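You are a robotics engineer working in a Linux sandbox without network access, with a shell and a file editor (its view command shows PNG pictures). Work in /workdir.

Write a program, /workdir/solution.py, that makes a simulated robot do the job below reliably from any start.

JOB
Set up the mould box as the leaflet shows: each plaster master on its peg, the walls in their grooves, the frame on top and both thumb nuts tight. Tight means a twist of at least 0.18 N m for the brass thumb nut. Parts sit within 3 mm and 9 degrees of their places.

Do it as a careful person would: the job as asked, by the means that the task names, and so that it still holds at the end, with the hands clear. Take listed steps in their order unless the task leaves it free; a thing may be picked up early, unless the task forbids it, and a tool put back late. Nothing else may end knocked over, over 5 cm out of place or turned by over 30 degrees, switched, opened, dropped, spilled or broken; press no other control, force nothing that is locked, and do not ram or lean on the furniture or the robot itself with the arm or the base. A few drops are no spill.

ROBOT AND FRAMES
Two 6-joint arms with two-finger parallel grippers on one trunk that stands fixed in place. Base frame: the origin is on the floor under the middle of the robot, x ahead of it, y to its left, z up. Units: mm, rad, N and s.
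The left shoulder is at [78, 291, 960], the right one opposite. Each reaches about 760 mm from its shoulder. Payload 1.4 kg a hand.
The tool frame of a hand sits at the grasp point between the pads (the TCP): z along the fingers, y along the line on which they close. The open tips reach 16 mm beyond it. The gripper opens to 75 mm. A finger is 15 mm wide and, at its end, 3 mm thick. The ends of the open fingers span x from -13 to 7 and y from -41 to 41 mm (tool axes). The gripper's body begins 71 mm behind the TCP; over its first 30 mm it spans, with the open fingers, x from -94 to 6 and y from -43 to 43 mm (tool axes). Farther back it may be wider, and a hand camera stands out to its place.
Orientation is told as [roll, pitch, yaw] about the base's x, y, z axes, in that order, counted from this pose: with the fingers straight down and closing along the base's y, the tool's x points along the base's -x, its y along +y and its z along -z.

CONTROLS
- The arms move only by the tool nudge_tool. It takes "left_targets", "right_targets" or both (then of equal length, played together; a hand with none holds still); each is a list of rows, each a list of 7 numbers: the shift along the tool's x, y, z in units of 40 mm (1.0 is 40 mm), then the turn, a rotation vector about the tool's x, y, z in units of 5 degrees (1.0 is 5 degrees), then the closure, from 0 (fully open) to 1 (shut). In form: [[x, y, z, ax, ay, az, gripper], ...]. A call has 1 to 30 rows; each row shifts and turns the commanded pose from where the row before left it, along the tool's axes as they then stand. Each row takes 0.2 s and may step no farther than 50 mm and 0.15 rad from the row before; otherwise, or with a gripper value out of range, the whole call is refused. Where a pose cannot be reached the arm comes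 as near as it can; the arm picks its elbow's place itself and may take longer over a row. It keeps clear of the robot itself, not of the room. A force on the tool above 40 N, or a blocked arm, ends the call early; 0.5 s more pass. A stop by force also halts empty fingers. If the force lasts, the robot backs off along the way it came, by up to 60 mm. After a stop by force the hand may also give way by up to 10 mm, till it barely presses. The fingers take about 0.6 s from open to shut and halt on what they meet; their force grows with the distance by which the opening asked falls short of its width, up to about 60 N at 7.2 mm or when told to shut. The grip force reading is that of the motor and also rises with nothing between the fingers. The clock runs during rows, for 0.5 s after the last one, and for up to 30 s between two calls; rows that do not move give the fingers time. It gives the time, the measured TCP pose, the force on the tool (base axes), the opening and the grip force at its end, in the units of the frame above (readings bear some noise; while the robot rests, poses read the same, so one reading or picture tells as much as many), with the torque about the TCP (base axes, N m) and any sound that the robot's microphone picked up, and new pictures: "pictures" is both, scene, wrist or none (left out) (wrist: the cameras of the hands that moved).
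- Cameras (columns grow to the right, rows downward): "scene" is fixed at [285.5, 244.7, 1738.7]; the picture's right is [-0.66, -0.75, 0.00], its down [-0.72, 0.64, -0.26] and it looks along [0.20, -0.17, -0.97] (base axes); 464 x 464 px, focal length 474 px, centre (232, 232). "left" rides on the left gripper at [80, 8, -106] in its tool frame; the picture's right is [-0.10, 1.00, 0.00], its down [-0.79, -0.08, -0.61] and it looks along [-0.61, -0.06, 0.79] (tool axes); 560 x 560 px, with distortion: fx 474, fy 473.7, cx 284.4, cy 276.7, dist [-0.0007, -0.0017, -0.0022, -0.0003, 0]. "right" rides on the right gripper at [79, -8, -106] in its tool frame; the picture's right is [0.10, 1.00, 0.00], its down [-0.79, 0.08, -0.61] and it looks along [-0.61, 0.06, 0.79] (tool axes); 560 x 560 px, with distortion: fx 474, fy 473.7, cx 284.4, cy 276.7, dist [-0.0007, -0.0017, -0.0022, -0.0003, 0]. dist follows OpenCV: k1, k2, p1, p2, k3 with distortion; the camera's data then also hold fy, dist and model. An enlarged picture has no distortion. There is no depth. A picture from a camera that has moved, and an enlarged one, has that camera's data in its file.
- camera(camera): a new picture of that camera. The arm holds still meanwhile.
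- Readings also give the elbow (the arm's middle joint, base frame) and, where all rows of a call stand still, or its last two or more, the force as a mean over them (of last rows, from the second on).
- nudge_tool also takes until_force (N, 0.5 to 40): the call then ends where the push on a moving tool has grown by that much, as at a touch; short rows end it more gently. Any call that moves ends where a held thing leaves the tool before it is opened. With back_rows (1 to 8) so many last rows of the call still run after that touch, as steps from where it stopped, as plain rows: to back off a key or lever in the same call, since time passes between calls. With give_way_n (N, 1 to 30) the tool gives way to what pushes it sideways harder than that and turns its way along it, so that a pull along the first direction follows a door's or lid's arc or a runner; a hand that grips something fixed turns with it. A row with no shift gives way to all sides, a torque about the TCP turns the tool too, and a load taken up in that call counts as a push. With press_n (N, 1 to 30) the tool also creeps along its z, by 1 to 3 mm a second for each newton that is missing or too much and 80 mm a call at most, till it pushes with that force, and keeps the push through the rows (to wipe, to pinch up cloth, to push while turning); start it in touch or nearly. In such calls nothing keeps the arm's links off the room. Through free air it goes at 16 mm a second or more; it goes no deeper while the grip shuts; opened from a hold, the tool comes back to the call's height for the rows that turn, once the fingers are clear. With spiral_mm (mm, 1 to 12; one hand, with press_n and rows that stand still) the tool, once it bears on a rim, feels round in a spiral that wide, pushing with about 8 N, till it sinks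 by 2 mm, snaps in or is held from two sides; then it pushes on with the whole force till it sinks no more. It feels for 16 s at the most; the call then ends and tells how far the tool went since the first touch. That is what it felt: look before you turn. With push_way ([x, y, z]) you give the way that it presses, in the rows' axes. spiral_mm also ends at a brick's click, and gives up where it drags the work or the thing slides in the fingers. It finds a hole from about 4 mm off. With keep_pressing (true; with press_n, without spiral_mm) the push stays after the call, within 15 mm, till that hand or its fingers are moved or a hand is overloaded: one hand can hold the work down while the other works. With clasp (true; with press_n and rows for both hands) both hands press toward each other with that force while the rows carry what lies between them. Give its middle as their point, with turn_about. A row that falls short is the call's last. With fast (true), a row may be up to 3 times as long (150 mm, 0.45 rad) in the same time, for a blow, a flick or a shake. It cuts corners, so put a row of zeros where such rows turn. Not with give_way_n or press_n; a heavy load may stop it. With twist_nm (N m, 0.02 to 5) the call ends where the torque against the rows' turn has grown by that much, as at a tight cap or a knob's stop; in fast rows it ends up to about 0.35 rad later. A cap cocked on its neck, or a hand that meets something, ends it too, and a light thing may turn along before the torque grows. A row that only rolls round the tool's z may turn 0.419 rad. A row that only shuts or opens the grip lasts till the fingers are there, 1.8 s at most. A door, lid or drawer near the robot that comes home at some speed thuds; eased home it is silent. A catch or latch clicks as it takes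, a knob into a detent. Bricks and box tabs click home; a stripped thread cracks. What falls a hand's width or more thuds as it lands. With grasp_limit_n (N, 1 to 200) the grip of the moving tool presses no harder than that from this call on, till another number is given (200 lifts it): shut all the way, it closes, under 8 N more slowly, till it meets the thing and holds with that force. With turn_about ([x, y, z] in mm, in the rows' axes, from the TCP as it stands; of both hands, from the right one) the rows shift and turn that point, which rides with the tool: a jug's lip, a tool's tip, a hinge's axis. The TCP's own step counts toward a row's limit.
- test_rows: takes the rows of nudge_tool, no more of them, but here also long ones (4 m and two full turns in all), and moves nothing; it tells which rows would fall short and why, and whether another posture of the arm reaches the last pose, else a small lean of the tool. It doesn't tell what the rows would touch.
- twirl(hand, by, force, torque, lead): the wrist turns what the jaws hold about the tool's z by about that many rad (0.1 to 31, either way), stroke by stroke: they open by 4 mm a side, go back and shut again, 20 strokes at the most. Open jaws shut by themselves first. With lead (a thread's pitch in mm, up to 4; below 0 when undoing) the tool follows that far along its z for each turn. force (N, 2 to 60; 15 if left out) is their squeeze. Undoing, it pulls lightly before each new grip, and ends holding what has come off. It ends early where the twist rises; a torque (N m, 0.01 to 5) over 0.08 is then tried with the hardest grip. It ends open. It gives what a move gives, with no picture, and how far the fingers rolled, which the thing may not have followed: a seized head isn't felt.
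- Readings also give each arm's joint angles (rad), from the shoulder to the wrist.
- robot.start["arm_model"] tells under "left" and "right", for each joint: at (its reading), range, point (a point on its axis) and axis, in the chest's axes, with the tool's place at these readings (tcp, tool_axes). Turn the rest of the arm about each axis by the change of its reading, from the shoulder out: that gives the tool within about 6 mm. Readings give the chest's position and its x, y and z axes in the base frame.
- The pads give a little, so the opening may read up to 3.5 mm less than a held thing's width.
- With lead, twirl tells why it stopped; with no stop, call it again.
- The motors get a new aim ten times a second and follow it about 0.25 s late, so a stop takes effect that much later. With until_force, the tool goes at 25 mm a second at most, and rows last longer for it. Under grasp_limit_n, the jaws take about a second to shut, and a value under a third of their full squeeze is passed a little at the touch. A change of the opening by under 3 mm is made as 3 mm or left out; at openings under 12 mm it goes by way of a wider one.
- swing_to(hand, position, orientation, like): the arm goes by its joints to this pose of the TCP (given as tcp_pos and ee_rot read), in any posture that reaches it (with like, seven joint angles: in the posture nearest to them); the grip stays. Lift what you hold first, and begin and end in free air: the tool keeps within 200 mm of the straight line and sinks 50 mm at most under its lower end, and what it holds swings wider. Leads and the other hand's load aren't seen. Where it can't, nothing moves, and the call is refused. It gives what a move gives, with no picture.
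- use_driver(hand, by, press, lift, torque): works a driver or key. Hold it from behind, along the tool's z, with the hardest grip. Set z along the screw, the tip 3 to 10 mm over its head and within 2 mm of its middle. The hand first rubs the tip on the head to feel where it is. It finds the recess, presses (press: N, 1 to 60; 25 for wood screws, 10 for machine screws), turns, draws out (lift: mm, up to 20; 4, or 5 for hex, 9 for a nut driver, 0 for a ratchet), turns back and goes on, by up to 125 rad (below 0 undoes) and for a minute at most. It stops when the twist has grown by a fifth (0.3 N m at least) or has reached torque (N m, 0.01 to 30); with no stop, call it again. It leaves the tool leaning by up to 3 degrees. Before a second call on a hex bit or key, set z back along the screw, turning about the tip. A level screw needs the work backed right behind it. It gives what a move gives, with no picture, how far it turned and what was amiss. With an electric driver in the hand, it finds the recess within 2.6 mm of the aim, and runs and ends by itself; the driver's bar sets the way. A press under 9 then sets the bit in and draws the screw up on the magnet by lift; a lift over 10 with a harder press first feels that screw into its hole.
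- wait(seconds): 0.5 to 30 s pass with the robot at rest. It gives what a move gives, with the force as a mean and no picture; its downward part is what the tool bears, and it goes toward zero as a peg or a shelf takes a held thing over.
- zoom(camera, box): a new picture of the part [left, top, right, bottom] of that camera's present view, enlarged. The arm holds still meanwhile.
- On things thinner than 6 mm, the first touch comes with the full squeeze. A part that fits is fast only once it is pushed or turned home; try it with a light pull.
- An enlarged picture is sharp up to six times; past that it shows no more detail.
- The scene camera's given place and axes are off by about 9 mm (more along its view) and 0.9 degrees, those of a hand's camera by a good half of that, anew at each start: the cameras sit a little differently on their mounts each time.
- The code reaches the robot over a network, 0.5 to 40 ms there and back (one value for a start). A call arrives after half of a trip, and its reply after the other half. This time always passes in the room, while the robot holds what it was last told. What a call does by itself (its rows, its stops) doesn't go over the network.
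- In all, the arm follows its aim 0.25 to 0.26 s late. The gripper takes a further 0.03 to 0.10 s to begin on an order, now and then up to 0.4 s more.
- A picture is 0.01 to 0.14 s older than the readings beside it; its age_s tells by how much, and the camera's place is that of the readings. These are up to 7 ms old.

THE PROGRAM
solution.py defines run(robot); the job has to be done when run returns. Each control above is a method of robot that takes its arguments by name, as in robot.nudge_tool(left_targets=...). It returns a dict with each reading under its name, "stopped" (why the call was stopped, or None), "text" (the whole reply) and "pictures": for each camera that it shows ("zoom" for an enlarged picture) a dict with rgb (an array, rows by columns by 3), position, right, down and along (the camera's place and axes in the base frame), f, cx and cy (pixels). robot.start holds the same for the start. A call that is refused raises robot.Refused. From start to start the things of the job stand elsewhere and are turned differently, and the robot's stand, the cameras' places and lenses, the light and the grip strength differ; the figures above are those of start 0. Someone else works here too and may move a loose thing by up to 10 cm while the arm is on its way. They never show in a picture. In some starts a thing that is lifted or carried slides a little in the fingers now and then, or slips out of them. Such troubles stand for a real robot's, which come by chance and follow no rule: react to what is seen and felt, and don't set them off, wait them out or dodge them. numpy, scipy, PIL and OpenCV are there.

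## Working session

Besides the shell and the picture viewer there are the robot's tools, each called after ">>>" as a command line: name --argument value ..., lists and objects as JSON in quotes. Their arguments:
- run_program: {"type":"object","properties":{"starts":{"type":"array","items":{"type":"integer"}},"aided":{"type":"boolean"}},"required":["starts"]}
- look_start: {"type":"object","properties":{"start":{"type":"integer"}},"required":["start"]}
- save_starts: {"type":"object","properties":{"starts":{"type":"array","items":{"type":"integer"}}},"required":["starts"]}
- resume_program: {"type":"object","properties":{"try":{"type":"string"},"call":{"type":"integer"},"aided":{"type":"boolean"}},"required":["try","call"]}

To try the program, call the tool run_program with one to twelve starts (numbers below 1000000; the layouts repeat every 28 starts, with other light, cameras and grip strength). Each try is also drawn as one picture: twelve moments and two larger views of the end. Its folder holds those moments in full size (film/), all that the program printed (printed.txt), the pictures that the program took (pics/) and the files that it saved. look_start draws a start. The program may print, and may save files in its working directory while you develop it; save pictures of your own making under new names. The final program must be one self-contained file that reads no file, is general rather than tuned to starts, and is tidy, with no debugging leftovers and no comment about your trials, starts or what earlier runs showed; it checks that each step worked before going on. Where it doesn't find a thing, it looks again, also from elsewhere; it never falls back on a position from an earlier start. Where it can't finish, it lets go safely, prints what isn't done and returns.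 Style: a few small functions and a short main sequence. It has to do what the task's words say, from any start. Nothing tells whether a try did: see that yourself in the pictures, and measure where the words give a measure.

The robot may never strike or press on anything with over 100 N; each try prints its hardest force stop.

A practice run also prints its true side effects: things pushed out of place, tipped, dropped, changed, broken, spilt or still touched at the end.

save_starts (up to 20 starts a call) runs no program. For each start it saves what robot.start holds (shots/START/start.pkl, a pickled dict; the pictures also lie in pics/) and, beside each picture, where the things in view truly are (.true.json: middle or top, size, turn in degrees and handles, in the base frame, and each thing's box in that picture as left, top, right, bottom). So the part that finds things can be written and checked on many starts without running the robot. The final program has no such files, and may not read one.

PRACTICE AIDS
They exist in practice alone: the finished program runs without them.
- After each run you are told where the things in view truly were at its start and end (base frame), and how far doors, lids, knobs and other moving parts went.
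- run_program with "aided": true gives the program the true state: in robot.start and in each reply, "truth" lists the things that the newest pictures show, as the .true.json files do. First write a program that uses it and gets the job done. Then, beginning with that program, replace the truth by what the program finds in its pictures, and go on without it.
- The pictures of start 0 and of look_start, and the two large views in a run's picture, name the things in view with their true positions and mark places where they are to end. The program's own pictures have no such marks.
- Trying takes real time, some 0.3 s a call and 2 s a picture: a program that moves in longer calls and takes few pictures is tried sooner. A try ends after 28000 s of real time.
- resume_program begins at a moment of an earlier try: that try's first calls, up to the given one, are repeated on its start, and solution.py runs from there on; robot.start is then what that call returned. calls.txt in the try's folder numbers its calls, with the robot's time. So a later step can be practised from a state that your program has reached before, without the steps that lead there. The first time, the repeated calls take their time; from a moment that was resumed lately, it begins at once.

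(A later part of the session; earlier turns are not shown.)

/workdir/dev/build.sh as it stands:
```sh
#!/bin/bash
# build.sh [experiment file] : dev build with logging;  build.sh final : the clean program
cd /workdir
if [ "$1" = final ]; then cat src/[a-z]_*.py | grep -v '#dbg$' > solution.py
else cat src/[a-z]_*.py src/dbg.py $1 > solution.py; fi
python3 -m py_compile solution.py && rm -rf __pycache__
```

```bash
cd /workdir && cat src/h_znuts.py src/dbg.py dev/e15.py dev/k.sh dev/f.sh dev/ed.py; head -c 1500 dev/o.py; ls dev; ls runs | tail -20
```

```text
# ---------------------------------------------------------------- the thumb nuts

FREE_TURNS, MOST_TURNS, SNUG, TIGHT, ROUND_NUT = 5.0, 8.0, 0.13, 0.26, 50.0


def on_nut(nut, yaw, dz=0.0):
    return flat(*nut.T[:2, 3], yaw, nut.T[2, 3] + dz) @ SEATING_GRIPS[NUT][0].T


def widest_stroke(bench, arm, nut):
    """The yaws at which an arm's widest clockwise stroke on a nut begins and ends."""
    points = bench.points(nut)

    def free(yaw):
        return min(arm.slack(on_nut(nut, yaw, dz)) for dz in (-30, 15)) > 3 and clearance(points, on_nut(nut, yaw, 3), ROUND_NUT) > 6

    run = max((list(run) for ok, run in itertools.groupby(np.arange(3.4, -3.4, -0.1), free) if ok), key=len, default=[0])
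    return run[0], run[-1]


def round_nut(arm, nut, start, end, dz=0.0):
    return np.array([arm.towards(on_nut(nut, yaw, dz)) for yaw in np.linspace(start, end, int(abs(end - start) / 0.125) + 2)])


def take_nut(bench, arm, nut, yaw):
    """Shuts the fingers on a nut that they stand round; where the nut has moved, so has the plate."""
    view = arm.look()
    sight(bench, view, bench.plate, 3)
    local, was = nut.local, nut.T
    seek(bench, view, nut)
    bench.plate.put(pose(gap(was, nut.T)[:3]) @ bench.plate.T)
    nut.local = local
    nutline(bench, arm, nut, nut.seat, "nut")  #dbg
    arm.settle(on_nut(nut, yaw), PAD, (1.0, 1.3, 0.03), 4)
    arm.grip(0, grasp_limit_n=55)
    expect(abs(arm.width - 26.5) < 3, "the fingers missed a thumb nut", Lost)


def stroke(arm, nut, yaw, last, twist):
    """Turns a nut toward the last yaw or till it takes a twist, pressing the plate to the table; returns the yaw reached."""
    depth, felt = 0.0, [0.0, 0.0 if nut.turns < FREE_TURNS - 1 else 0.1]
    while yaw > last + 0.01 and nut.twist < twist:
        press, step = (24, 0.15) if max(felt[-2:]) > 0.08 else (12, 0.6)
        while arm.push[2] < press - 5 and depth < 2.2 * press:
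            depth += min(press - arm.push[2], 15)
            arm.grind(round_nut(arm, nut, yaw, yaw, -depth))
        step = min(step, yaw - last)
        arm.grind(round_nut(arm, nut, yaw, yaw - step, -depth))
        yaw, nut.turns = yaw - step, nut.turns + step / (2 * np.pi)
        if nut.turns < FREE_TURNS - 1:
            arm.idle_twists.append(arm.push[5])
        felt.append(arm.push[5] - np.median(arm.idle_twists))
        nut.twist = min(felt[-2:]) if len(felt) > 3 else 0.0
    note("  NUT turns", nut.turns, "depth", depth, "F", arm.push[:3], "idle", np.median(arm.idle_twists), (np.array(felt[2:]) * 100).astype(int))  #dbg
    arm.ease()
    arm.grip(ROUND_NUT)
    nut.local = raised(nut.seat, -min(nut.turns, THREAD))
    return yaw


def screw(bench, nut, turns, twist):
    """Screws a nut down, stroke by stroke, till it has made so many turns or takes a twist."""
    strokes = {arm: widest_stroke(bench, arm, nut) for arm in bench.arms}
    arm = max(strokes, key=lambda a: np.ptp(strokes[a]))
    first, last = strokes[arm]
    note("NUT", arm.name, first, last)  #dbg
    expect(first > last, "a thumb nut is out of reach")
    come_over(bench, arm, on_nut(nut, first))
    seek(bench, arm.look(), bench.plate)
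    arm.closure = 1 - ROUND_NUT / JAW
    arm.go(on_nut(nut, first, 18))
    arm.go(on_nut(nut, first), 6)
    while True:
        take_nut(bench, arm, nut, first)
        yaw = stroke(arm, nut, first, max(last, first - 2 * np.pi * (turns - nut.turns)), twist)
        if nut.twist >= twist or nut.turns > turns - 0.02:
            return arm.go(raised(arm.tool, 40), 14)
        arm.follow(round_nut(arm, nut, yaw, first)[1:])


def tighten(bench):
    """Runs both nuts down before either is drawn tight, since one alone would lever the frame up."""
    a, b = bench.all_of(NUT)
    for nut, turns, twist in ((a, FREE_TURNS, SNUG), (b, MOST_TURNS, SNUG), (a, MOST_TURNS, TIGHT), (b, MOST_TURNS, TIGHT)):
        if nut.twist < twist and nut.turns < turns - 0.02:
            screw(bench, nut, turns, twist)
            checkpoint(bench, "screwed")  #dbg
        if turns == MOST_TURNS and nut.twist < twist:
            nut.turns = FREE_TURNS
            raise Trouble("a thumb nut does not draw tight")
import pickle, time
np.set_printoptions(precision=1, suppress=True, linewidth=220)
_LOG = open("log.txt", "w")
_V = []
_MOVES = []
_ROBOT = []
def note(*a):
    f = lambda x: round(float(x), 2) if isinstance(x, (float, np.floating)) else "(" + ",".join("%g" % (round(float(v), 1) + 0) for v in x) + ")" if isinstance(x, np.ndarray) and x.ndim == 1 else x
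    print("%d" % _ROBOT[0].calls if _ROBOT else "", *map(f, a), file=_LOG, flush=True)
def keep_view(arm, view, before, found):
    n = len(_V); _V.append(1); view.n = n
    cv2.imwrite(f"v{n:03d}.png", view.rgb[:, :, ::-1])
    pickle.dump(dict(K=view.K, dist=view.dist, T=view.T, name=arm.name, q=arm.q, width=arm.width, tool=arm.tool, mount=arm.mount, told=arm.told,
                     found=found is not None, truth=_ROBOT[0].truth if _ROBOT else None), open(f"v{n:03d}.pkl", "wb"))
    g = gap(before, view.T)
    if view.f < 500: note(" VIEW", n, "" if found else "NOGRID", gap(before @ inv(arm.mount), arm.tool)[:3])
class Spy:
    def __init__(s, robot):
        s.robot, s.calls, s.t, s.start, s.Refused = robot, 0, robot.start["t"], robot.start, robot.Refused
        s.truth = robot.start.get("truth"); _ROBOT[:] = [s]
    def __getattr__(s, name):
        def call(**k):
            r = getattr(s.robot, name)(**k); s.calls += 1; s.t = r.get("t", s.t)
            if r.get("truth") and r.get("pictures"): s.truth = r["truth"]
            odd = [l for l in r["text"].split("\n") if not l.startswith(("left_", "right_", "t:", "chest", "head pan", "truth", "stops so far")) and "joints allow" not in l]
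            if name not in ("camera", "zoom") and (odd or r.get("stopped")): note("TEXT", name, odd)
            return r
        return call
def truly(name, k=0):
    t = [t for t in _ROBOT[0].truth or [] if name in t["name"]]
    return t[k] if len(t) > k else None

import os, sys
def save(b, name):
    shapes = {id(v): k for k, v in globals().items() if isinstance(v, Shape)}
    ref = lambda o: None if o is None else o.name if isinstance(o, Arm) else b.things.index(o)
    st = dict(arms=[{k: v for k, v in a.__dict__.items() if k != "robot"} for a in b.arms],
              things=[(t.name, shapes[id(t.shape)], t.local, ref(t.base), {k: v for k, v in t.__dict__.items() if k not in ("name", "shape", "local", "base")}) for t in b.things],
              rest={k: v for k, v in b.__dict__.items() if isinstance(v, (np.ndarray, float))}, named={k: b.things.index(v) for k, v in b.__dict__.items() if isinstance(v, Thing)}, calls=_ROBOT[0].calls)
    pickle.dump(st, open(f"ck_{_ROBOT[0].calls}.pkl", "wb")); note("CHECKPOINT", name); pickle.dump(_MOVES, open("moves.pkl", "wb"))
def restore(robot, path):
    st = pickle.load(open(path, "rb")); b = Bench.__new__(Bench); b.arms = []
    for d in st["arms"]:
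        a = Arm.__new__(Arm); a.lead, a.kick, a.idle_twists = 0.8 * STICTION, STICTION.copy(), [0.12]; a.__dict__.update(d); a.robot = robot; b.arms.append(a)
    b.arms = b.left, b.right = tuple(b.arms); b.pulled = 0.0; b.__dict__.update(st["rest"])
    b.things = [Thing(n, globals()[s], T) for n, s, T, _, _ in st["things"]]
    for t, (*_, r, extra) in zip(b.things, st["things"]):
        t.base = None if r is None else getattr(b, r) if isinstance(r, str) else b.things[r]; t.__dict__.update(extra)
        if t.seat is not None: t.seat = next(s for sh, s in SEATS if sh is t.shape and np.allclose(s[:2], t.seat[:2]))
    for k, i in st["named"].items(): setattr(b, k, b.things[i])
    if robot: robot.calls = st["calls"]
    return b
def show(view, items, solids=()):
    pickle.dump([([k for k, v in globals().items() if v is sh][0], T, visible_edges(sh, T, view, solids)) for sh, T in items], open(f"o{view.n:03d}_{len(os.listdir('.'))}.pkl", "wb"))
def versus(thing):
    key = {"plate": "plate", "long wall": "long mould", "short wall": "short mould", "column": "column", "frame": "clamping"}.get(thing.name, thing.name)
    c = [t for t in _ROBOT[0].truth or [] if key in t["name"] and "centre" in t]
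    if not c: return "-"
    mid = at(thing.T, [0, 0, thing.shape.size[2] / 2]) - [-12.3, 15.3, 0]
    t = min(c, key=lambda t: norm(mid - t["centre"]))
    return "T[%.1f,%.1f,%.1f y%.0f t%s]" % (*(mid - t["centre"]), np.degrees(wrap(yaw_of(thing.T) - np.radians(t.get("yaw", 0)), thing.shape.period)), t.get("tilt"))
def here(): return os.getcwd().split("start")[-1].split("_")[0]
def checkpoint(b,name): save(b,name)
def nutline(b,arm,thing,turned,tag):
    if not _ROBOT[0].truth: return
    t=min([t for t in _ROBOT[0].truth if 'nut' in t['name']],key=lambda t:norm(np.subtract(t['centre'],at(b.plate.T@turned,[0,0,7]))));p=truly('plate')
    note(tag,'nut',t['centre'],t['yaw'],'tilt',t['tilt'],t['foot_top_z'],'plate',p and (p['centre'][:2],p['yaw']),'tool',gap(b.plate.T@turned,arm.tool)[:3],'q5',arm.q[5],'F',arm.push[:3],'Mz %.2f'%arm.push[5],'t',_ROBOT[0].t)
MOST_TROUBLES=4
#!/bin/bash
# k.sh run [from to] : key lines, or all lines between two calls
d=$(ls -d /workdir/runs/$1* | head -1)
if [ -z "$2" ]; then grep -E "GRASP|TRY|SITS|STRAIGHT|TROUBLE|TEXT|STOP|SLID|stuck|unseen|slid;|NOGRID|NUT|RECOVER" $d/log.txt | grep -v "head pan" | cut -c1-${W:-150}
else awk -v a=$2 -v b=$3 '$1>=a && $1<=b' $d/log.txt | grep -v -E "${X:-pulse|CHECK|head pan}" | cut -c1-${W:-150}; fi
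#!/bin/bash
# f.sh run k : the log from the last GRASP before the k-th TROUBLE up to it
d=$(ls -d /workdir/runs/$1 | head -1)
n=$(grep -n TROUBLE $d/log.txt | sed -n ${2}p | cut -d: -f1); m=$(head -$n $d/log.txt | grep -n -E "GRASP|STRAIGHTEN" | tail -1 | cut -d: -f1)
sed -n "${m},${n}p" $d/log.txt | grep -v -E "${X:-CHECK}" | tail -${N:-40} | cut -c1-${W:-130}
def sub(path,old,new):
    path='/workdir/src/'+path;s=open(path).read();assert s.count(old)>=1,(path,old);open(path,'w').write(s.replace(old,new))
def between(path,a,b,new):
    path='/workdir/src/'+path;s=open(path).read();i=s.index(a);j=s.index(b,i+1) if b else len(s);open(path,'w').write(s[:i]+new+s[j:])
# o.py run cols size n[:k[:which]] ... : views with the fitted edges; k = enlargement round fit number which
exec(open('/workdir/dev/lib.py').read())
R=glob.glob('/workdir/runs/'+sys.argv[1])[0];S=int(sys.argv[3]);ims=[]
for a in sys.argv[4:]:
    n,k,w=(a.split(':')+['1','-1'][len(a.split(':'))-1:])[:3];n,k,w=int(n),float(k),int(w);v=load(R,n)
    it=[x for f in sorted(glob.glob(f'{R}/o{n:03d}_*.pkl'),key=lambda f:int(f.split('_')[-1][:-4])) for x in pickle.load(open(f,'rb'))]
    P=[v.project(at(T,globals()[s].edges[m[:len(globals()[s].edges)] if len(m)==len(globals()[s].edges) else slice(None),0])) for s,T,m in it]
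    b=int(560/k);c=np.median(P[w],0) if P and len(P[w]) else np.array([280,200]);o=(c-b/2).astype(int).clip(0,560-b)
    im=cv2.resize(v.rgb[o[1]:o[1]+b,o[0]:o[0]+b,::-1],(S,S),interpolation=cv2.INTER_CUBIC if S>b else cv2.INTER_AREA)
    for j,p in enumerate(P):
        for q in (p-o+.5)*S/b-.5: cv2.circle(im,tuple((q*16).round().astype(int).tolist()),12,[(0,0,255),(0,255,0),(255,0,255),(0,255,255)][j%4],-1,cv2.LINE_AA,4)
    cv2.putText(im,str(n),(4,16),0,.55,(0,255,255),1);ims.append(im)
tile(ims,int(sys.argv[2]))
base0.py
build.sh
e1.py
e10.py
e11.py
e12.py
e13.py
e14.py
e15.py
e16.py
e17.py
e2.py
e3.py
e4.py
e5.py
e6.py
e7.py
e8.py
e9.py
ed.py
f.sh
grid.py
k.sh
kin.py
lay.py
lay2.py
lib.py
m.py
m2.py
meas.py
mont.py
nutlog.py
o.py
pl.py
rect.py
sim.py
slid.py
st.py
t1.py
t10.py
t11.py
t12.py
t2.py
t3.py
t4.py
t5.py
t6.py
t7.py
t8.py
t9.py
tfind.py
truth.py
tw.py
033_start32
033_start33
033_start34
033_start35
033_start36
033_start37
033_start38
033_start39
034_start40
034_start41
034_start42
034_start43
034_start44
034_start45
034_start46
034_start47
034_start48
034_start49
034_start50
034_start51
```

```bash
cd /workdir && cp -r src bak/src_ctx6 && dev/build.sh dev/e15.py && tail -3 solution.py
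```

```text
    t=min([t for t in _ROBOT[0].truth if 'nut' in t['name']],key=lambda t:norm(np.subtract(t['centre'],at(b.plate.T@turned,[0,0,7]))));p=truly('plate')
    note(tag,'nut',t['centre'],t['yaw'],'tilt',t['tilt'],t['foot_top_z'],'plate',p and (p['centre'][:2],p['yaw']),'tool',gap(b.plate.T@turned,arm.tool)[:3],'q5',arm.q[5],'F',arm.push[:3],'Mz %.2f'%arm.push[5],'t',_ROBOT[0].t)
MOST_TROUBLES=4
```

>>> run_program --starts '[40,43,45,47,51,52,53,54,55,56]' --aided true

```text
start 40: the program ran to its end; ended at 763 s after 493 calls; force stops 0; side effects: none; picture: runs/035_start40/film.png
truly, at the start (base frame, mm): grooved mould plate middle [464.0, 142.0, 776.0], turned -9.0 degrees; wall block master middle [562.0, -48.0, 749.0], turned 69.0 degrees; double step master middle [389.0, 290.0, 751.0], turned -18.0 degrees; fluted column master middle [532.0, 8.0, 752.0], turned -19.0 degrees; floor square master middle [511.0, -79.0, 746.0], turned 9.0 degrees; long mould wall middle [640.0, 290.0, 767.0], turned -90.0 degrees; short mould wall middle [556.0, 290.0, 767.0], turned -90.0 degrees; long mould wall middle [598.0, 290.0, 767.0], turned -90.0 degrees; short mould wall middle [514.0, 290.0, 767.0], turned -90.0 degrees; clamping frame middle [594.0, -189.0, 757.0], turned -86.0 degrees; brass thumb nut middle [391.0, -107.0, 747.0], turned -164.0 degrees; brass thumb nut middle [468.0, -139.0, 747.0], turned -52.0 degrees; door middle [-100.0, 672.0, 999.0], turned to 0.0 degrees (shut 0.0, open 100.0); ribbed parts rest middle [594.0, -189.0, 747.0], turned -86.0 degrees; slotted parts holder middle [577.0, 290.0, 749.0], turned -90.0 degrees
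truly, at the end (base frame, mm): grooved mould plate middle [415.0, 92.0, 776.0], turned 41.0 degrees; wall block master middle [384.0, 88.0, 763.0], turned 41.0 degrees; double step master middle [335.0, 200.0, 751.0], turned 40.0 degrees; fluted column master middle [532.0, 8.0, 752.0], turned -19.0 degrees; floor square master middle [511.0, -79.0, 746.0], turned 9.0 degrees; long mould wall middle [640.0, 290.0, 767.0], turned -90.0 degrees; short mould wall middle [556.0, 290.0, 767.0], turned -90.0 degrees; long mould wall middle [598.0, 290.0, 767.0], turned -90.0 degrees; short mould wall middle [514.0, 290.0, 767.0], turned -90.0 degrees; clamping frame middle [594.0, -189.0, 757.0], turned -86.0 degrees; brass thumb nut middle [391.0, -107.0, 747.0], turned -164.0 degrees; brass thumb nut middle [468.0, -139.0, 747.0], turned -52.0 degrees; slotted parts holder middle [577.0, 290.0, 749.0], turned -90.0 degrees
truly, parts that move: door turns from 0 (shut) to 100 (open) degrees: 0 at the start, 0 to 0 on the way, 0 at the end; door lever turns from 0 (shut) to 40 (open) degrees: -0 at the start, -0 to -0 on the way, -0 at the end
Trying again: the right hand lost its load or met something.
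Trying again: a part is out of reach.
Trying again: the wall block is not where it was.
Trying again: the double step would not go in.
Not done: the frame is not in its place; the long wall is not in its place; the long wall is not in its place; the short wall is not in its place; the short wall is not in its place; the double step is not in its place; the column is not in its place; the floor square is not in its place; the thumb nut is not in its place; the thumb nut is not in its place; a thumb nut is not tight; a thumb nut is not tight.

start 43: the program ran to its end; ended at 1359 s after 927 calls; force stops 0; side effects: none; picture: runs/035_start43/film.png
truly, at the start (base frame, mm): grooved mould plate middle [508.0, 93.0, 776.0], turned -91.0 degrees; wall block master middle [404.0, 90.0, 749.0], turned 133.0 degrees; double step master middle [361.0, 171.0, 751.0], turned 135.0 degrees; fluted column master middle [613.0, 145.0, 752.0], turned -90.0 degrees; floor square master middle [354.0, 96.0, 746.0], turned 70.0 degrees; long mould wall middle [493.0, 317.0, 767.0], turned -88.0 degrees; short mould wall middle [409.0, 314.0, 767.0], turned -88.0 degrees; long mould wall middle [451.0, 315.0, 767.0], turned -88.0 degrees; short mould wall middle [367.0, 312.0, 767.0], turned -88.0 degrees; clamping frame middle [529.0, -143.0, 757.0], turned -76.0 degrees; brass thumb nut middle [304.0, 90.0, 747.0], turned -28.0 degrees; brass thumb nut middle [387.0, 3.0, 747.0], turned 167.0 degrees; slotted parts holder middle [430.0, 314.0, 749.0], turned -88.0 degrees; ribbed parts rest middle [529.0, -143.0, 747.0], turned -76.0 degrees
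truly, at the end (base frame, mm): grooved mould plate middle [363.0, 15.0, 776.0], turned -140.0 degrees; wall block master middle [393.0, 19.0, 763.0], turned 40.0 degrees; double step master middle [351.0, -14.0, 765.0], turned -140.0 degrees; fluted column master middle [332.0, 15.0, 766.0], turned -18.0 degrees; floor square master middle [374.0, 46.0, 760.0], turned 40.0 degrees; long mould wall middle [338.0, 45.0, 770.0], turned 40.0 degrees; short mould wall middle [318.0, -23.0, 770.0], turned -50.0 degrees; long mould wall middle [388.0, -15.0, 770.0], turned -140.0 degrees; short mould wall middle [408.0, 53.0, 770.0], turned -50.0 degrees; clamping frame middle [363.0, 14.0, 795.0], turned 40.0 degrees; brass thumb nut middle [425.0, 67.0, 805.0], turned 85.0 degrees; brass thumb nut middle [301.0, -36.0, 805.0], turned -39.0 degrees; slotted parts holder middle [430.0, 314.0, 749.0], turned -88.0 degrees; ribbed parts rest middle [529.0, -143.0, 747.0], turned -76.0 degrees
The mould box is set up.

start 45: the program ran to its end; ended at 1197 s after 828 calls; force stops 0; side effects: none; picture: runs/035_start45/film.png
truly, at the start (base frame, mm): grooved mould plate middle [477.0, 19.0, 776.0], turned 101.0 degrees; wall block master middle [267.0, 214.0, 749.0], turned -147.0 degrees; double step master middle [358.0, -37.0, 751.0], turned -169.0 degrees; fluted column master middle [317.0, 62.0, 752.0], turned 83.0 degrees; floor square master middle [248.0, -5.0, 746.0], turned 72.0 degrees; long mould wall middle [509.0, 278.0, 767.0], turned -57.0 degrees; short mould wall middle [439.0, 232.0, 767.0], turned -57.0 degrees; long mould wall middle [474.0, 255.0, 767.0], turned -57.0 degrees; short mould wall middle [404.0,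 209.0, 767.0], turned -57.0 degrees; clamping frame middle [482.0, -266.0, 757.0], turned -82.0 degrees; brass thumb nut middle [268.0, -163.0, 747.0], turned -23.0 degrees; brass thumb nut middle [386.0, -186.0, 747.0], turned 138.0 degrees; slotted parts holder middle [456.0, 244.0, 749.0], turned -57.0 degrees; ribbed parts rest middle [482.0, -266.0, 747.0], turned -82.0 degrees
truly, at the end (base frame, mm): grooved mould plate middle [378.0, -10.0, 776.0], turned 51.0 degrees; double step master middle [384.0, 21.0, 765.0], turned 51.0 degrees; fluted column master middle [408.0, -3.0, 766.0], turned 91.0 degrees; floor square master middle [374.0, -42.0, 760.0], turned -38.0 degrees; long mould wall middle [409.0, -34.0, 770.0], turned -129.0 degrees; short mould wall middle [416.0, 36.0, 770.0], turned -39.0 degrees; long mould wall middle [348.0, 14.0, 770.0], turned 51.0 degrees; clamping frame middle [379.0, -10.0, 795.0], turned 51.0 degrees; brass thumb nut middle [429.0, 53.0, 805.0], turned -149.0 degrees; brass thumb nut middle [328.0, -73.0, 805.0], turned 56.0 degrees; slotted parts holder middle [456.0, 244.0, 749.0], turned -57.0 degrees; ribbed parts rest middle [482.0, -266.0, 747.0], turned -82.0 degrees
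truly, parts that move: door lever turns from 0 (shut) to 40 (open) degrees: -0 at the start, -0 to -0 on the way, -0 at the end
The mould box is set up.

start 47: the program ran to its end; ended at 1086 s after 748 calls; force stops 0; side effects: none; picture: runs/035_start47/film.png
truly, at the start (base frame, mm): grooved mould plate middle [532.0, 79.0, 776.0], turned 34.0 degrees; wall block master middle [349.0, 44.0, 749.0], turned 156.0 degrees; double step master middle [507.0, 444.0, 751.0], turned 157.0 degrees; fluted column master middle [284.0, -195.0, 752.0], turned -65.0 degrees; floor square master middle [462.0, -97.0, 746.0], turned 94.0 degrees; long mould wall middle [464.0, 287.0, 767.0], turned -85.0 degrees; short mould wall middle [381.0, 279.0, 767.0], turned -85.0 degrees; long mould wall middle [423.0, 283.0, 767.0], turned -85.0 degrees; short mould wall middle [339.0, 276.0, 767.0], turned -85.0 degrees; clamping frame middle [590.0, -169.0, 757.0], turned -93.0 degrees; brass thumb nut middle [340.0, -56.0, 747.0], turned -73.0 degrees; brass thumb nut middle [339.0, 93.0, 747.0], turned -94.0 degrees; slotted parts holder middle [402.0, 281.0, 749.0], turned -85.0 degrees; ribbed parts rest middle [590.0, -169.0, 747.0], turned -93.0 degrees
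truly, at the end (base frame, mm): grooved mould plate middle [359.0, -15.0, 776.0], turned 34.0 degrees; wall block master middle [328.0, -15.0, 763.0], turned -146.0 degrees; double step master middle [374.0, 13.0, 765.0], turned 34.0 degrees; fluted column master middle [389.0, -17.0, 766.0], turned 26.0 degrees; floor square master middle [345.0, -44.0, 760.0], turned 124.0 degrees; long mould wall middle [381.0, -47.0, 770.0], turned -146.0 degrees; long mould wall middle [337.0, 18.0, 770.0], turned 34.0 degrees; short mould wall middle [408.0, 18.0, 770.0], turned -56.0 degrees; clamping frame middle [358.0, -15.0, 795.0], turned 34.0 degrees; brass thumb nut middle [292.0, -60.0, 811.0], turned -71.0 degrees; brass thumb nut middle [332.0, 103.0, 754.0], turned -143.0 degrees; slotted parts holder middle [400.0, 281.0, 749.0], turned -85.0 degrees
Trying again: the fingers missed the plate.
Trying again: the floor square is not where it was.
Trying again: the left hand lost its load or met something.
Trying again: the thumb nut is not where it was.
Not done: the thumb nut is not in its place; a thumb nut is not tight; a thumb nut is not tight.

start 51: the program ran to its end; ended at 1289 s after 898 calls; force stops 0; side effects: none; picture: runs/035_start51/film.png
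truly, at the start (base frame, mm): grooved mould plate middle [538.0, 26.0, 776.0], turned 81.0 degrees; wall block master middle [383.0, 114.0, 749.0], turned -115.0 degrees; double step master middle [368.0, -1.0, 751.0], turned -161.0 degrees; fluted column master middle [336.0, 58.0, 752.0], turned -20.0 degrees; floor square master middle [398.0, -156.0, 746.0], turned -67.0 degrees; long mould wall middle [584.0, 227.0, 767.0], turned -98.0 degrees; short mould wall middle [501.0, 238.0, 767.0], turned -98.0 degrees; long mould wall middle [542.0, 232.0, 767.0], turned -98.0 degrees; short mould wall middle [459.0, 243.0, 767.0], turned -98.0 degrees; clamping frame middle [541.0, -202.0, 757.0], turned -83.0 degrees; brass thumb nut middle [364.0, -322.0, 747.0], turned -2.0 degrees; brass thumb nut middle [339.0, -205.0, 747.0], turned -53.0 degrees; slotted parts holder middle [522.0, 235.0, 749.0], turned -98.0 degrees; ribbed parts rest middle [541.0, -202.0, 747.0], turned -83.0 degrees; leaflet middle [746.0, -2.0, 873.0], turned -92.0 degrees
truly, at the end (base frame, mm): grooved mould plate middle [359.0, 7.0, 776.0], turned 117.0 degrees; double step master middle [334.0, 25.0, 765.0], turned 117.0 degrees; fluted column master middle [366.0, 37.0, 766.0], turned -5.0 degrees; floor square master middle [386.0, -11.0, 760.0], turned 27.0 degrees; long mould wall middle [394.0, 25.0, 770.0], turned -63.0 degrees; short mould wall middle [385.0, -46.0, 770.0], turned -153.0 degrees; long mould wall middle [324.0, -11.0, 770.0], turned 117.0 degrees; short mould wall middle [332.0, 59.0, 770.0], turned 27.0 degrees; clamping frame middle [359.0, 6.0, 795.0], turned -63.0 degrees; brass thumb nut middle [322.0, 79.0, 805.0], turned 25.0 degrees; door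 lever middle [139.0, 622.0, 1021.0], turned to -0.0 degrees (shut 0.0, open 40.0); slotted parts holder middle [507.0, 238.0, 749.0], turned -97.0 degrees; ribbed parts rest middle [541.0, -202.0, 747.0], turned -83.0 degrees
truly, parts that move: door lever turns from 0 (shut) to 40 (open) degrees: -0 at the start, -0 to -0 on the way, -0 at the end
The mould box is set up.

start 52: the program ran to its end; ended at 735 s after 460 calls; force stops 0; side effects: none; picture: runs/035_start52/film.png
truly, at the start (base frame, mm): grooved mould plate middle [420.0, 143.0, 776.0], turned 23.0 degrees; wall block master middle [213.0, 362.0, 749.0], turned 170.0 degrees; double step master middle [218.0, 268.0, 751.0], turned -128.0 degrees; fluted column master middle [567.0, -83.0, 752.0], turned 79.0 degrees; floor square master middle [228.0, 144.0, 746.0], turned -8.0 degrees; long mould wall middle [498.0, 424.0, 767.0], turned -83.0 degrees; short mould wall middle [414.0, 414.0, 767.0], turned -83.0 degrees; long mould wall middle [456.0, 419.0, 767.0], turned -83.0 degrees; short mould wall middle [373.0, 409.0, 767.0], turned -83.0 degrees; clamping frame middle [458.0, -103.0, 757.0], turned -86.0 degrees; brass thumb nut middle [265.0, 77.0, 747.0], turned 103.0 degrees; brass thumb nut middle [313.0, -14.0, 747.0], turned -35.0 degrees; ribbed parts rest middle [458.0, -103.0, 747.0], turned -86.0 degrees; slotted parts holder middle [435.0, 417.0, 749.0], turned -83.0 degrees; leaflet middle [673.0, 164.0, 873.0], turned -89.0 degrees
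truly, at the end (base frame, mm): grooved mould plate middle [352.0, 116.0, 776.0], turned -33.0 degrees; wall block master middle [339.0, 144.0, 763.0], turned 148.0 degrees; double step master middle [383.0, 113.0, 765.0], turned -33.0 degrees; fluted column master middle [362.0, 87.0, 766.0], turned -104.0 degrees; long mould wall middle [498.0, 424.0, 767.0], turned -83.0 degrees; short mould wall middle [414.0, 414.0, 767.0], turned -83.0 degrees; long mould wall middle [456.0, 419.0, 767.0], turned -83.0 degrees; short mould wall middle [373.0, 409.0, 767.0], turned -83.0 degrees; clamping frame middle [458.0, -103.0, 757.0], turned -86.0 degrees; brass thumb nut middle [247.0, 34.0, 747.0], turned 95.0 degrees; brass thumb nut middle [313.0, -14.0, 747.0], turned -35.0 degrees; slotted parts holder middle [435.0, 417.0, 749.0], turned -83.0 degrees; ribbed parts rest middle [458.0, -103.0, 747.0], turned -86.0 degrees
Trying again: the floor square is not where it was.
Trying again: the right hand fell short.
Trying again: the right hand fell short.
Trying again: the right hand fell short.
Not done: the frame is not in its place; the long wall is not in its place; the long wall is not in its place; the short wall is not in its place; the short wall is not in its place; the floor square is not in its place; the thumb nut is not in its place; the thumb nut is not in its place; a thumb nut is not tight; a thumb nut is not tight.

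start 53: the program ran to its end; ended at 619 s after 393 calls; force stops 0; side effects: none; picture: runs/035_start53/film.png
truly, at the start (base frame, mm): grooved mould plate middle [514.0, 173.0, 776.0], turned -77.0 degrees; wall block master middle [462.0, 309.0, 749.0], turned -14.0 degrees; double step master middle [381.0, 190.0, 751.0], turned -134.0 degrees; fluted column master middle [648.0, 125.0, 752.0], turned 38.0 degrees; floor square master middle [696.0, 169.0, 746.0], turned 135.0 degrees; long mould wall middle [562.0, 407.0, 767.0], turned -116.0 degrees; short mould wall middle [486.0, 443.0, 767.0], turned -116.0 degrees; long mould wall middle [524.0, 425.0, 767.0], turned -116.0 degrees; short mould wall middle [448.0, 461.0, 767.0], turned -116.0 degrees; clamping frame middle [559.0, -109.0, 757.0], turned -93.0 degrees; brass thumb nut middle [454.0, -87.0, 747.0], turned 32.0 degrees; brass thumb nut middle [449.0, -164.0, 747.0], turned 113.0 degrees; slotted parts holder middle [505.0, 434.0, 749.0], turned -116.0 degrees; ribbed parts rest middle [559.0, -109.0, 747.0], turned -93.0 degrees
truly, at the end (base frame, mm): grooved mould plate middle [414.0, 110.0, 776.0], turned -115.0 degrees; wall block master middle [386.0, 96.0, 763.0], turned 65.0 degrees; double step master middle [337.0, 196.0, 751.0], turned -138.0 degrees; fluted column master middle [648.0, 125.0, 752.0], turned 38.0 degrees; floor square master middle [696.0, 169.0, 746.0], turned 135.0 degrees; long mould wall middle [490.0, 443.0, 767.0], turned -115.0 degrees; short mould wall middle [414.0, 479.0, 767.0], turned -115.0 degrees; long mould wall middle [452.0, 461.0, 767.0], turned -115.0 degrees; short mould wall middle [376.0, 498.0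, 767.0], turned -115.0 degrees; clamping frame middle [559.0, -109.0, 757.0], turned -93.0 degrees; brass thumb nut middle [454.0, -87.0, 747.0], turned 32.0 degrees; brass thumb nut middle [449.0, -164.0, 747.0], turned 113.0 degrees; slotted parts holder middle [433.0, 471.0, 749.0], turned -115.0 degrees
Trying again: a part is out of reach.
Trying again: the double step has moved.
Trying again: the double step has moved.
Trying again: the fingers missed the double step.
Not done: the frame is not in its place; the long wall is not in its place; the long wall is not in its place; the short wall is not in its place; the short wall is not in its place; the double step is not in its place; the column is not in its place; the floor square is not in its place; the thumb nut is not in its place; the thumb nut is not in its place; a thumb nut is not tight; a thumb nut is not tight.

start 54: the program ran to its end; ended at 1279 s after 891 calls; force stops 0; side effects: none; picture: runs/035_start54/film.png
truly, at the start (base frame, mm): grooved mould plate middle [392.0, 133.0, 776.0], turned -157.0 degrees; wall block master middle [361.0, 365.0, 749.0], turned -132.0 degrees; double step master middle [340.0, 3.0, 751.0], turned 18.0 degrees; fluted column master middle [248.0, 39.0, 752.0], turned 74.0 degrees; floor square master middle [413.0, -88.0, 746.0], turned 4.0 degrees; long mould wall middle [564.0, 322.0, 767.0], turned -82.0 degrees; short mould wall middle [480.0, 310.0, 767.0], turned -82.0 degrees; long mould wall middle [522.0, 316.0, 767.0], turned -82.0 degrees; short mould wall middle [439.0, 304.0, 767.0], turned -82.0 degrees; clamping frame middle [523.0, -140.0, 757.0], turned -76.0 degrees; brass thumb nut middle [335.0, -116.0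, 747.0], turned -64.0 degrees; brass thumb nut middle [340.0, -189.0, 747.0], turned 108.0 degrees; ribbed parts rest middle [523.0, -140.0, 747.0], turned -76.0 degrees; slotted parts holder middle [501.0, 313.0, 749.0], turned -82.0 degrees
truly, at the end (base frame, mm): grooved mould plate middle [337.0, 103.0, 776.0], turned 129.0 degrees; wall block master middle [340.0, 72.0, 763.0], turned -51.0 degrees; double step master middle [308.0, 115.0, 765.0], turned 129.0 degrees; fluted column master middle [336.0, 133.0, 766.0], turned 168.0 degrees; floor square master middle [367.0, 91.0, 760.0], turned 38.0 degrees; long mould wall middle [367.0, 128.0, 770.0], turned -51.0 degrees; short mould wall middle [374.0, 57.0, 770.0], turned 39.0 degrees; long mould wall middle [306.0, 79.0, 770.0], turned 129.0 degrees; short mould wall middle [300.0, 149.0, 770.0], turned 39.0 degrees; clamping frame middle [338.0, 102.0, 795.0], turned -51.0 degrees; brass thumb nut middle [286.0, 166.0, 805.0], turned -144.0 degrees; brass thumb nut middle [387.0, 40.0, 805.0], turned -95.0 degrees; slotted parts holder middle [485.0, 311.0, 749.0], turned -82.0 degrees; ribbed parts rest middle [523.0, -140.0, 747.0], turned -76.0 degrees
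Trying again: the thumb nut is not where it was.
The mould box is set up.

start 55: the program ran to its end; ended at 659 s after 445 calls; force stops 0; side effects: none; picture: runs/035_start55/film.png
truly, at the start (base frame, mm): grooved mould plate middle [597.0, 54.0, 776.0], turned 88.0 degrees; wall block master middle [479.0, 57.0, 749.0], turned 127.0 degrees; double step master middle [339.0, 269.0, 751.0], turned -53.0 degrees; fluted column master middle [350.0, 41.0, 752.0], turned -172.0 degrees; floor square master middle [425.0, -9.0, 746.0], turned -1.0 degrees; long mould wall middle [537.0, 282.0, 767.0], turned -73.0 degrees; short mould wall middle [457.0, 257.0, 767.0], turned -73.0 degrees; long mould wall middle [497.0, 270.0, 767.0], turned -73.0 degrees; short mould wall middle [417.0, 244.0, 767.0], turned -73.0 degrees; clamping frame middle [592.0, -182.0, 757.0], turned -117.0 degrees; brass thumb nut middle [477.0, 4.0, 747.0], turned -149.0 degrees; brass thumb nut middle [439.0, -99.0, 747.0], turned 38.0 degrees; ribbed parts rest middle [592.0, -182.0, 747.0], turned -117.0 degrees; door middle [-100.0, 672.0, 999.0], turned to 0.0 degrees (shut 0.0, open 100.0); slotted parts holder middle [477.0, 263.0, 749.0], turned -73.0 degrees
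truly, at the end (base frame, mm): grooved mould plate middle [597.0, 54.0, 776.0], turned 88.0 degrees; wall block master middle [338.0, -61.0, 749.0], turned 120.0 degrees; double step master middle [339.0, 269.0, 751.0], turned -53.0 degrees; fluted column master middle [350.0, 41.0, 752.0], turned -172.0 degrees; floor square master middle [425.0, -9.0, 746.0], turned -1.0 degrees; long mould wall middle [537.0, 282.0, 767.0], turned -73.0 degrees; short mould wall middle [457.0, 257.0, 767.0], turned -73.0 degrees; long mould wall middle [497.0, 270.0, 767.0], turned -73.0 degrees; short mould wall middle [417.0, 244.0, 767.0], turned -73.0 degrees; clamping frame middle [592.0, -182.0, 757.0], turned -117.0 degrees; brass thumb nut middle [477.0, 4.0, 747.0], turned -149.0 degrees; brass thumb nut middle [439.0, -99.0, 747.0], turned 38.0 degrees; slotted parts holder middle [477.0, 263.0, 749.0], turned -73.0 degrees
truly, parts that move: door turns from 0 (shut) to 100 (open) degrees: 0 at the start, 0 to 0 on the way, 0 at the end
Trying again: the wall block is out of reach.
Trying again: the wall block is out of reach.
Trying again: the wall block is out of reach.
Trying again: the wall block is out of reach.
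Not done: the frame is not in its place; the long wall is not in its place; the long wall is not in its place; the short wall is not in its place; the short wall is not in its place; the wall block is not in its place; the double step is not in its place; the column is not in its place; the floor square is not in its place; the thumb nut is not in its place; the thumb nut is not in its place; a thumb nut is not tight; a thumb nut is not tight.

start 56: the program ran to its end; ended at 1225 s after 879 calls; force stops 0; side effects: none; picture: runs/035_start56/film.png
truly, at the start (base frame, mm): grooved mould plate middle [491.0, 126.0, 776.0], turned 0.0 degrees; wall block master middle [362.0, 300.0, 749.0], turned -133.0 degrees; double step master middle [347.0, 221.0, 751.0], turned -102.0 degrees; fluted column master middle [447.0, -43.0, 752.0], turned -168.0 degrees; floor square master middle [385.0, -92.0, 746.0], turned -52.0 degrees; long mould wall middle [581.0, 340.0, 767.0], turned -75.0 degrees; short mould wall middle [499.0, 318.0, 767.0], turned -75.0 degrees; long mould wall middle [540.0, 329.0, 767.0], turned -75.0 degrees; short mould wall middle [459.0, 307.0, 767.0], turned -75.0 degrees; clamping frame middle [510.0, -210.0, 757.0], turned -66.0 degrees; brass thumb nut middle [364.0, 26.0, 747.0], turned -3.0 degrees; brass thumb nut middle [513.0, -43.0, 747.0], turned 148.0 degrees; ribbed parts rest middle [510.0, -210.0, 747.0], turned -66.0 degrees; door middle [-100.0, 672.0, 999.0], turned to 0.0 degrees (shut 0.0, open 100.0); slotted parts holder middle [520.0, 323.0, 749.0], turned -75.0 degrees
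truly, at the end (base frame, mm): grooved mould plate middle [426.0, 125.0, 776.0], turned -6.0 degrees; wall block master middle [402.0, 144.0, 763.0], turned 174.0 degrees; double step master middle [455.0, 136.0, 765.0], turned -6.0 degrees; fluted column master middle [448.0, 103.0, 766.0], turned -160.0 degrees; floor square master middle [396.0, 112.0, 760.0], turned -6.0 degrees; long mould wall middle [421.0, 86.0, 770.0], turned 174.0 degrees; short mould wall middle [485.0, 119.0, 770.0], turned -96.0 degrees; long mould wall middle [430.0, 164.0, 770.0], turned -6.0 degrees; clamping frame middle [427.0, 125.0, 795.0], turned -6.0 degrees; brass thumb nut middle [345.0, 133.0, 805.0], turned -108.0 degrees; brass thumb nut middle [506.0, 116.0, 805.0], turned 79.0 degrees; slotted parts holder middle [519.0, 323.0, 749.0], turned -75.0 degrees; ribbed parts rest middle [510.0, -210.0, 747.0], turned -66.0 degrees
truly, parts that move: door turns from 0 (shut) to 100 (open) degrees: 0 at the start, 0 to 0 on the way, 0 at the end
Trying again: the double step has moved.
The mould box is set up.
```

```bash
cd /workdir && W=170 dev/k.sh 035_start40
```

```text
62 GRASP plate left cost 14.21 at (452.7,156.5) lean 0.0 to (400,100)
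76   slid; miss (-2.6,-5,0.3) (-1.1,0.8,0.3) F (-1.9,1.4,0,0.1,-0.2,-0.1)
81 GRASP wall block right cost 5.54 at (550.3,-33) lean 0.45 to (456,-220)
103 GRASP wall block right cost 3.49 at (453.3,-219.2) lean 0.0 to (373.1,102.4)
116 TEXT nudge_tool ['stopped in row 6 (right hand): the held thing left the tool; the commanded pose is now the measured one']
116 STOP
117 TROUBLE the right hand lost its load or met something
181 GRASP double step left cost 3.96 at (377.3,304.9) lean 0.0 to (328,212)
203 TROUBLE a part is out of reach
266 GRASP wall block right cost 10.05 at (463.5,-104.5) lean 0.62 to (440,-220)
290 GRASP wall block right cost 3.48 at (440.2,-222.1) lean 0.0 to (373,102.4)
293 TROUBLE the wall block is not where it was
355 GRASP wall block right cost 3.48 at (425.7,-249.4) lean 0.0 to (373,102.4)
377   TRY 0 wall block (0.3,-0.3,0.2) (-0.3,-0.1,-0.1) depth 5.71 F (-3.6,-3.2,2.4)
382   SITS wall block True (-0.4,0,-0.3) (-0.4,-0.2,-0.1) T[0.8,-1.2,0.2 y-0 t0]
382 GRASP double step left cost 3.09 at (331,210.6) lean 0.0 to (415,136.2)
408   TRY 0 double step (0.3,-0.9,17.9) (-0.2,-0.4,0) depth -12.06 F (3.7,-1.9,11)
418  load SLID double step (-0.4,0.5,1) (3,2.6,0) ncc 0.59 0.44 T[1.1,-1.5,17.2 y-0 t0]
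418   TRY 1 double step (0.4,-0.2,17.2) (3.9,-0.5,0) depth -12.22 F (4.3,-2.4,10.5)
427  load SLID double step (-0.4,0.5,1) (3,2.6,0) ncc 0.61 0.45 T[1.2,-1.4,16.8 y-0 t0]
427   TRY 2 double step (0.4,-0.1,16.8) (4.2,0.5,-0.2) depth -11.84 F (-0.3,-1.1,6.2)
429  load SLID double step (-0.4,0.5,0.9) (3,2.6,0) ncc 0.56 0.35 T[0.6,-0.5,17.1 y1 t4]
437  load SLID double step (-0.4,0.4,0.9) (3,2.6,0) ncc 0.44 0.26 T[0.5,-0.9,16.0 y0 t0]
437   TRY 3 double step (0.3,0,16) (0.1,-0.3,0.3) depth -10.07 F (3,-1.1,10.6)
439  load SLID double step (-0.4,0.4,0.9) (3,2.6,0) ncc 0.45 0.22 T[0.9,-1.1,16.4 y1 t1]
447  load SLID double step (-0.8,0.9,0.9) (6,5.3,0) ncc 0.38 0.15 T[0.4,-0.6,14.8 y0 t0]
447   TRY 4 double step (0.4,0.8,14.8) (4,-0.3,0.2) depth -9.76 F (-0.8,-0.3,9.8)
449  load SLID double step (-0.8,0.9,0.8) (6,5.3,0) ncc 0.38 0.1 T[0.1,0.1,15.1 y0 t4]
457  load SLID double step (-0.8,0.9,0.8) (6,5.3,0) ncc 0.31 -0.0 T[0.3,0.1,14.1 y0 t0]
457   TRY 5 double step (0.1,0.1,14.1) (0.5,0,0.3) depth -8.25 F (0.2,-0.5,10.7)
459  load SLID double step (-0.8,0.9,0.8) (6.1,5.3,0) ncc 0.32 0.0 T[0.6,-0.1,14.4 y-0 t1]
467  load SLID double step (0,0,-8.5) (0,0,0) ncc 0.24 -0.05 T[0.5,0.3,4.4 y0 t0]
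467   TRY 6 double step (0.4,0.6,13.8) (-0.2,0,0.2) depth -7.83 F (-2.5,0.3,11.1)
469  load SLID double step (0,0,-8.5) (0,0,0) ncc 0.18 0.0 T[-0.1,-0.2,4.7 y0 t0]
477  load SLID double step (0,0,-8.5) (0,0,0) ncc 0.19 -0.05 T[-0.2,-0.3,4.2 y0 t0]
477   TRY 7 double step (1.2,-3.7,11.8) (-0.5,0,0.2) depth -5.92 F (-3.8,2.9,8.4)
477 TROUBLE the double step would not go in
481  load SLID double step (0,0,-9) (0,0,0) ncc 0.38 0.12 T[0.5,-0.1,3.3 y0 t1]
483  load SLID double step (0,0,-11) (0,0,0) ncc 0.4 0.18 T[1.7,-1.1,2.0 y0 t8]
```

View /workdir/runs/035_start40/film.png

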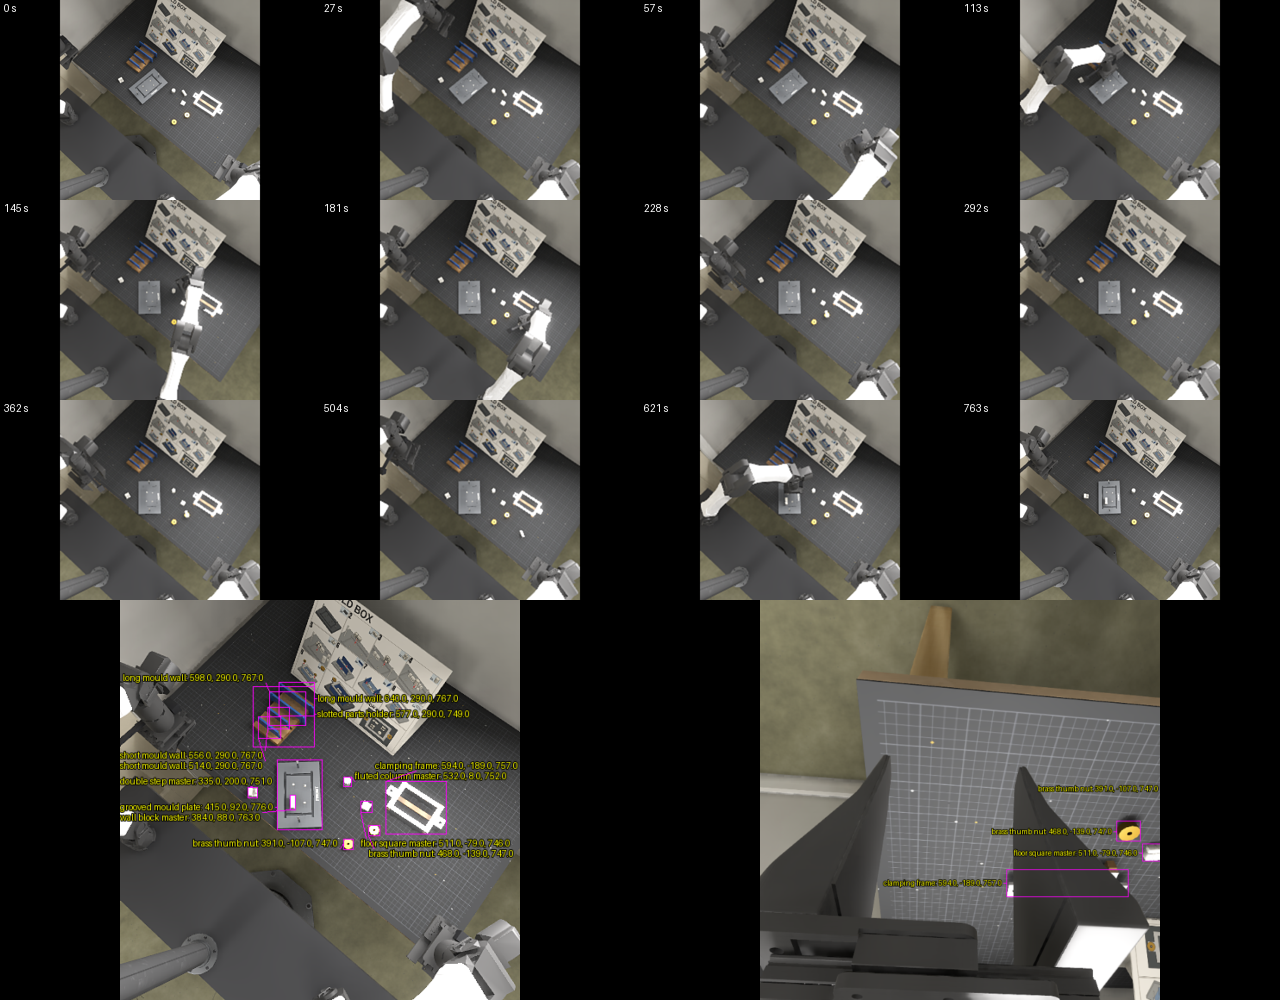

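```bash
cd /workdir && W=170 dev/k.sh 035_start40 382 420; echo; W=170 dev/k.sh 035_start40 103 120
```

```text
382  VIEW 102  (0,-0.4,-1.4)
382  sight plate (-0.1,0,0) (0,0,0) s 0.92 T[1.0,-0.8,0.0 y0 t0]
382 SEATED wall block
382  sight wall block (-0.3,-0.2,-0.3) (-0.2,-0.4,-0.1) s 0.75 T[0.8,-1.2,0.2 y-0 t0]
382   SITS wall block True (-0.4,0,-0.3) (-0.4,-0.2,-0.1) T[0.8,-1.2,0.2 y-0 t0]
382 GRASP double step left cost 3.09 at (331,210.6) lean 0.0 to (415,136.2)
384 right carry (240,-380,960) h 821.87 room 14.91 miss (1.3,-1.3,-3.5)
386 left carry (331,212,814) h 814.0 room 25.0 miss (0.8,1.3,-0.4)
387  VIEW 103  (0.8,4.8,0.2)
387  sight double step (0.1,0.1,0) (0,0,-0.1) s 0.72 T[1.4,0.4,0.0 y0 t0]
388  go (0.9,-1.3,0.2) (-2,-3,6,-4,0,5)
390  VIEW 104  (0.4,1,0.1)
390  sight double step (0.1,0.1,0) (0,0,0) s 0.75 T[1.5,0.4,0.0 y0 t0]
391  go (-2.2,0.2,-1.6) (-3,-2,-5,4,-1,-3)
393  grip 0 -> 24.8 22.5
393   grasp miss (-0.2,0.1,0) (-0.4,0.3,0)
394  go (0.2,-0.5,0.6) (-1,0,2,-2,0,0)
395  VIEW 105  (0.2,-0.6,-0.3)
395  slid? (0,0.2,-9) (0.2,0,0) s 0.47 0.54
395  load double step (-0.2,-0.6,0.5) (-0.1,0,0) s 0.47 T[1.2,-1.4,17.7 y0 t2]
397 left carry (414,138,808) h 790.49 room 16.49 miss (0.6,-0.7,-2.7)
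398  VIEW 106  (-2.1,-1.3,-0.2)
398  load double step (0,0,0.5) (0,0,0) ncc 0.52 0.51 T[1.5,-0.6,19.0 y0 t1]
398  sight plate (0,0,0) (0,0,0) s 0.91 T[1.0,-0.7,0.0 y0 t0]
399  go (-0.8,-0.4,-5.4) (0,-9,-5,13,4,-4)
400  VIEW 107  (-0.5,-0.7,0.6)
400  load double step (0,0,0.5) (0,0,0) ncc 0.58 0.57 T[0.6,-1.3,18.9 y1 t2]
400  sight plate (0,0,0) (0,0,0) s 0.9 T[1.0,-0.8,0.0 y-0 t0]
405   before (0.5,-1.1,17.4) (-0.2,-0.4,-0.1)
406  go (-1.1,0.3,-16.3) (1,-32,-12,38,5,0)
406   landed (0.8,-1,16.8) (-0.2,-0.4,-0.1) -10.97
408  VIEW 108  (-0.2,-0.4,1.1)
408  load double step (0,0,1) (0,0,0) ncc 0.58 0.51 T[1.0,-1.6,17.9 y0 t0]
408  sight plate (0,0,0) (0,0,0) s 0.9 T[1.0,-0.8,0.0 y-0 t0]
408   TRY 0 double step (0.3,-0.9,17.9) (-0.2,-0.4,0) depth -12.06 F (3.7,-1.9,11)
409  go (0.4,0.4,3.3) (0,1,10,-14,-3,-5)
410  VIEW 109  (0.5,0.2,-1.9)
410  load double step (0,0,1) (0,0,0) ncc 0.57 0.49 T[1.4,-1.3,17.7 y-0 t1]
410  sight plate (0,0,0) (0,0,0) s 0.91 T[0.9,-0.8,0.0 y0 t0]
415   before (-0.2,-1.9,16.7) (-0.1,-0.3,-0.1)
416  go (-1.5,0.4,-15.3) (0,-28,-15,38,1,0)
416   landed (0.9,-1.4,15.8) (-0.3,-0.2,0) -9.93
418  VIEW 110  (0,0.5,2.2)
418  load SLID double step (-0.4,0.5,1) (3,2.6,0) ncc 0.59 0.44 T[1.1,-1.5,17.2 y-0 t0]
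418  sight plate (0,0,0) (0,0,0) s 0.9 T[1.0,-0.7,0.0 y-0 t0]
418   TRY 1 double step (0.4,-0.2,17.2) (3.9,-0.5,0) depth -12.22 F (4.3,-2.4,10.5)
419  go (1.7,0.9,3.7) (2,7,3,-5,-4,-3)
420  VIEW 111  (-1,-1,-2)
420  load double step (0,0,1) (0,0,0) ncc 0.49 0.38 T[1.0,0.4,17.6 y0 t4]
420  sight plate (0,0,0) (0,0,0) s 0.9 T[1.0,-0.8,0.0 y-0 t0]

103  go (1.9,0,1.1) (0,-1,7,-2,0,-1)
103 GRASP wall block right cost 3.49 at (453.3,-219.2) lean 0.0 to (373.1,102.4)
105 right carry (452,-219,815) h 801.11 room 19.41 miss (2.6,2.5,0.1)
106  VIEW 28  (1.3,-0.7,-0.1)
106  sight wall block (0.3,0.4,0) (0,0,-0.2) s 0.92 T[0.9,-0.1,0.5 y-0 t0]
107  go (-0.1,0.4,-0.2) (-2,0,0,0,-3,0)
108  VIEW 29  (-0.2,0.8,0.3)
108  sight wall block (0.1,0,0) (0,0,0.1) s 0.92 T[1.0,-0.2,0.5 y0 t0]
109  go (1.1,-0.4,-1) (0,-7,10,-4,-4,2)
113  grip 0 -> 37.8 22.7
113   grasp miss (0.6,-0.7,1.9) (0.4,0.4,-0.2)
114  go (2.4,0.1,1.2) (0,-1,9,-2,0,0)
115  VIEW 30  (-0.5,-0.6,-0.2)
115  load wall block (0.2,-0.1,-0.1) (-0.1,-0.3,0) s 0.76 T[1.1,-0.3,0.1 y-0 t0]
116 TEXT nudge_tool ['stopped in row 6 (right hand): the held thing left the tool; the commanded pose is now the measured one']
116 STOP
117 TROUBLE the right hand lost its load or met something
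118  go (-0.3,-0.1,-0.3) (0,0,-1,0,0,0)
120  grip 12.0 -> 12.0 0.1
```

```bash
cd /workdir && python3 dev/o.py 035_start40 3 420 104:2.5 105:2.5:0 106:2.5:0 107:2.5:0 108:2.5:0 110:2.5:0
```

```text
(no output)
```

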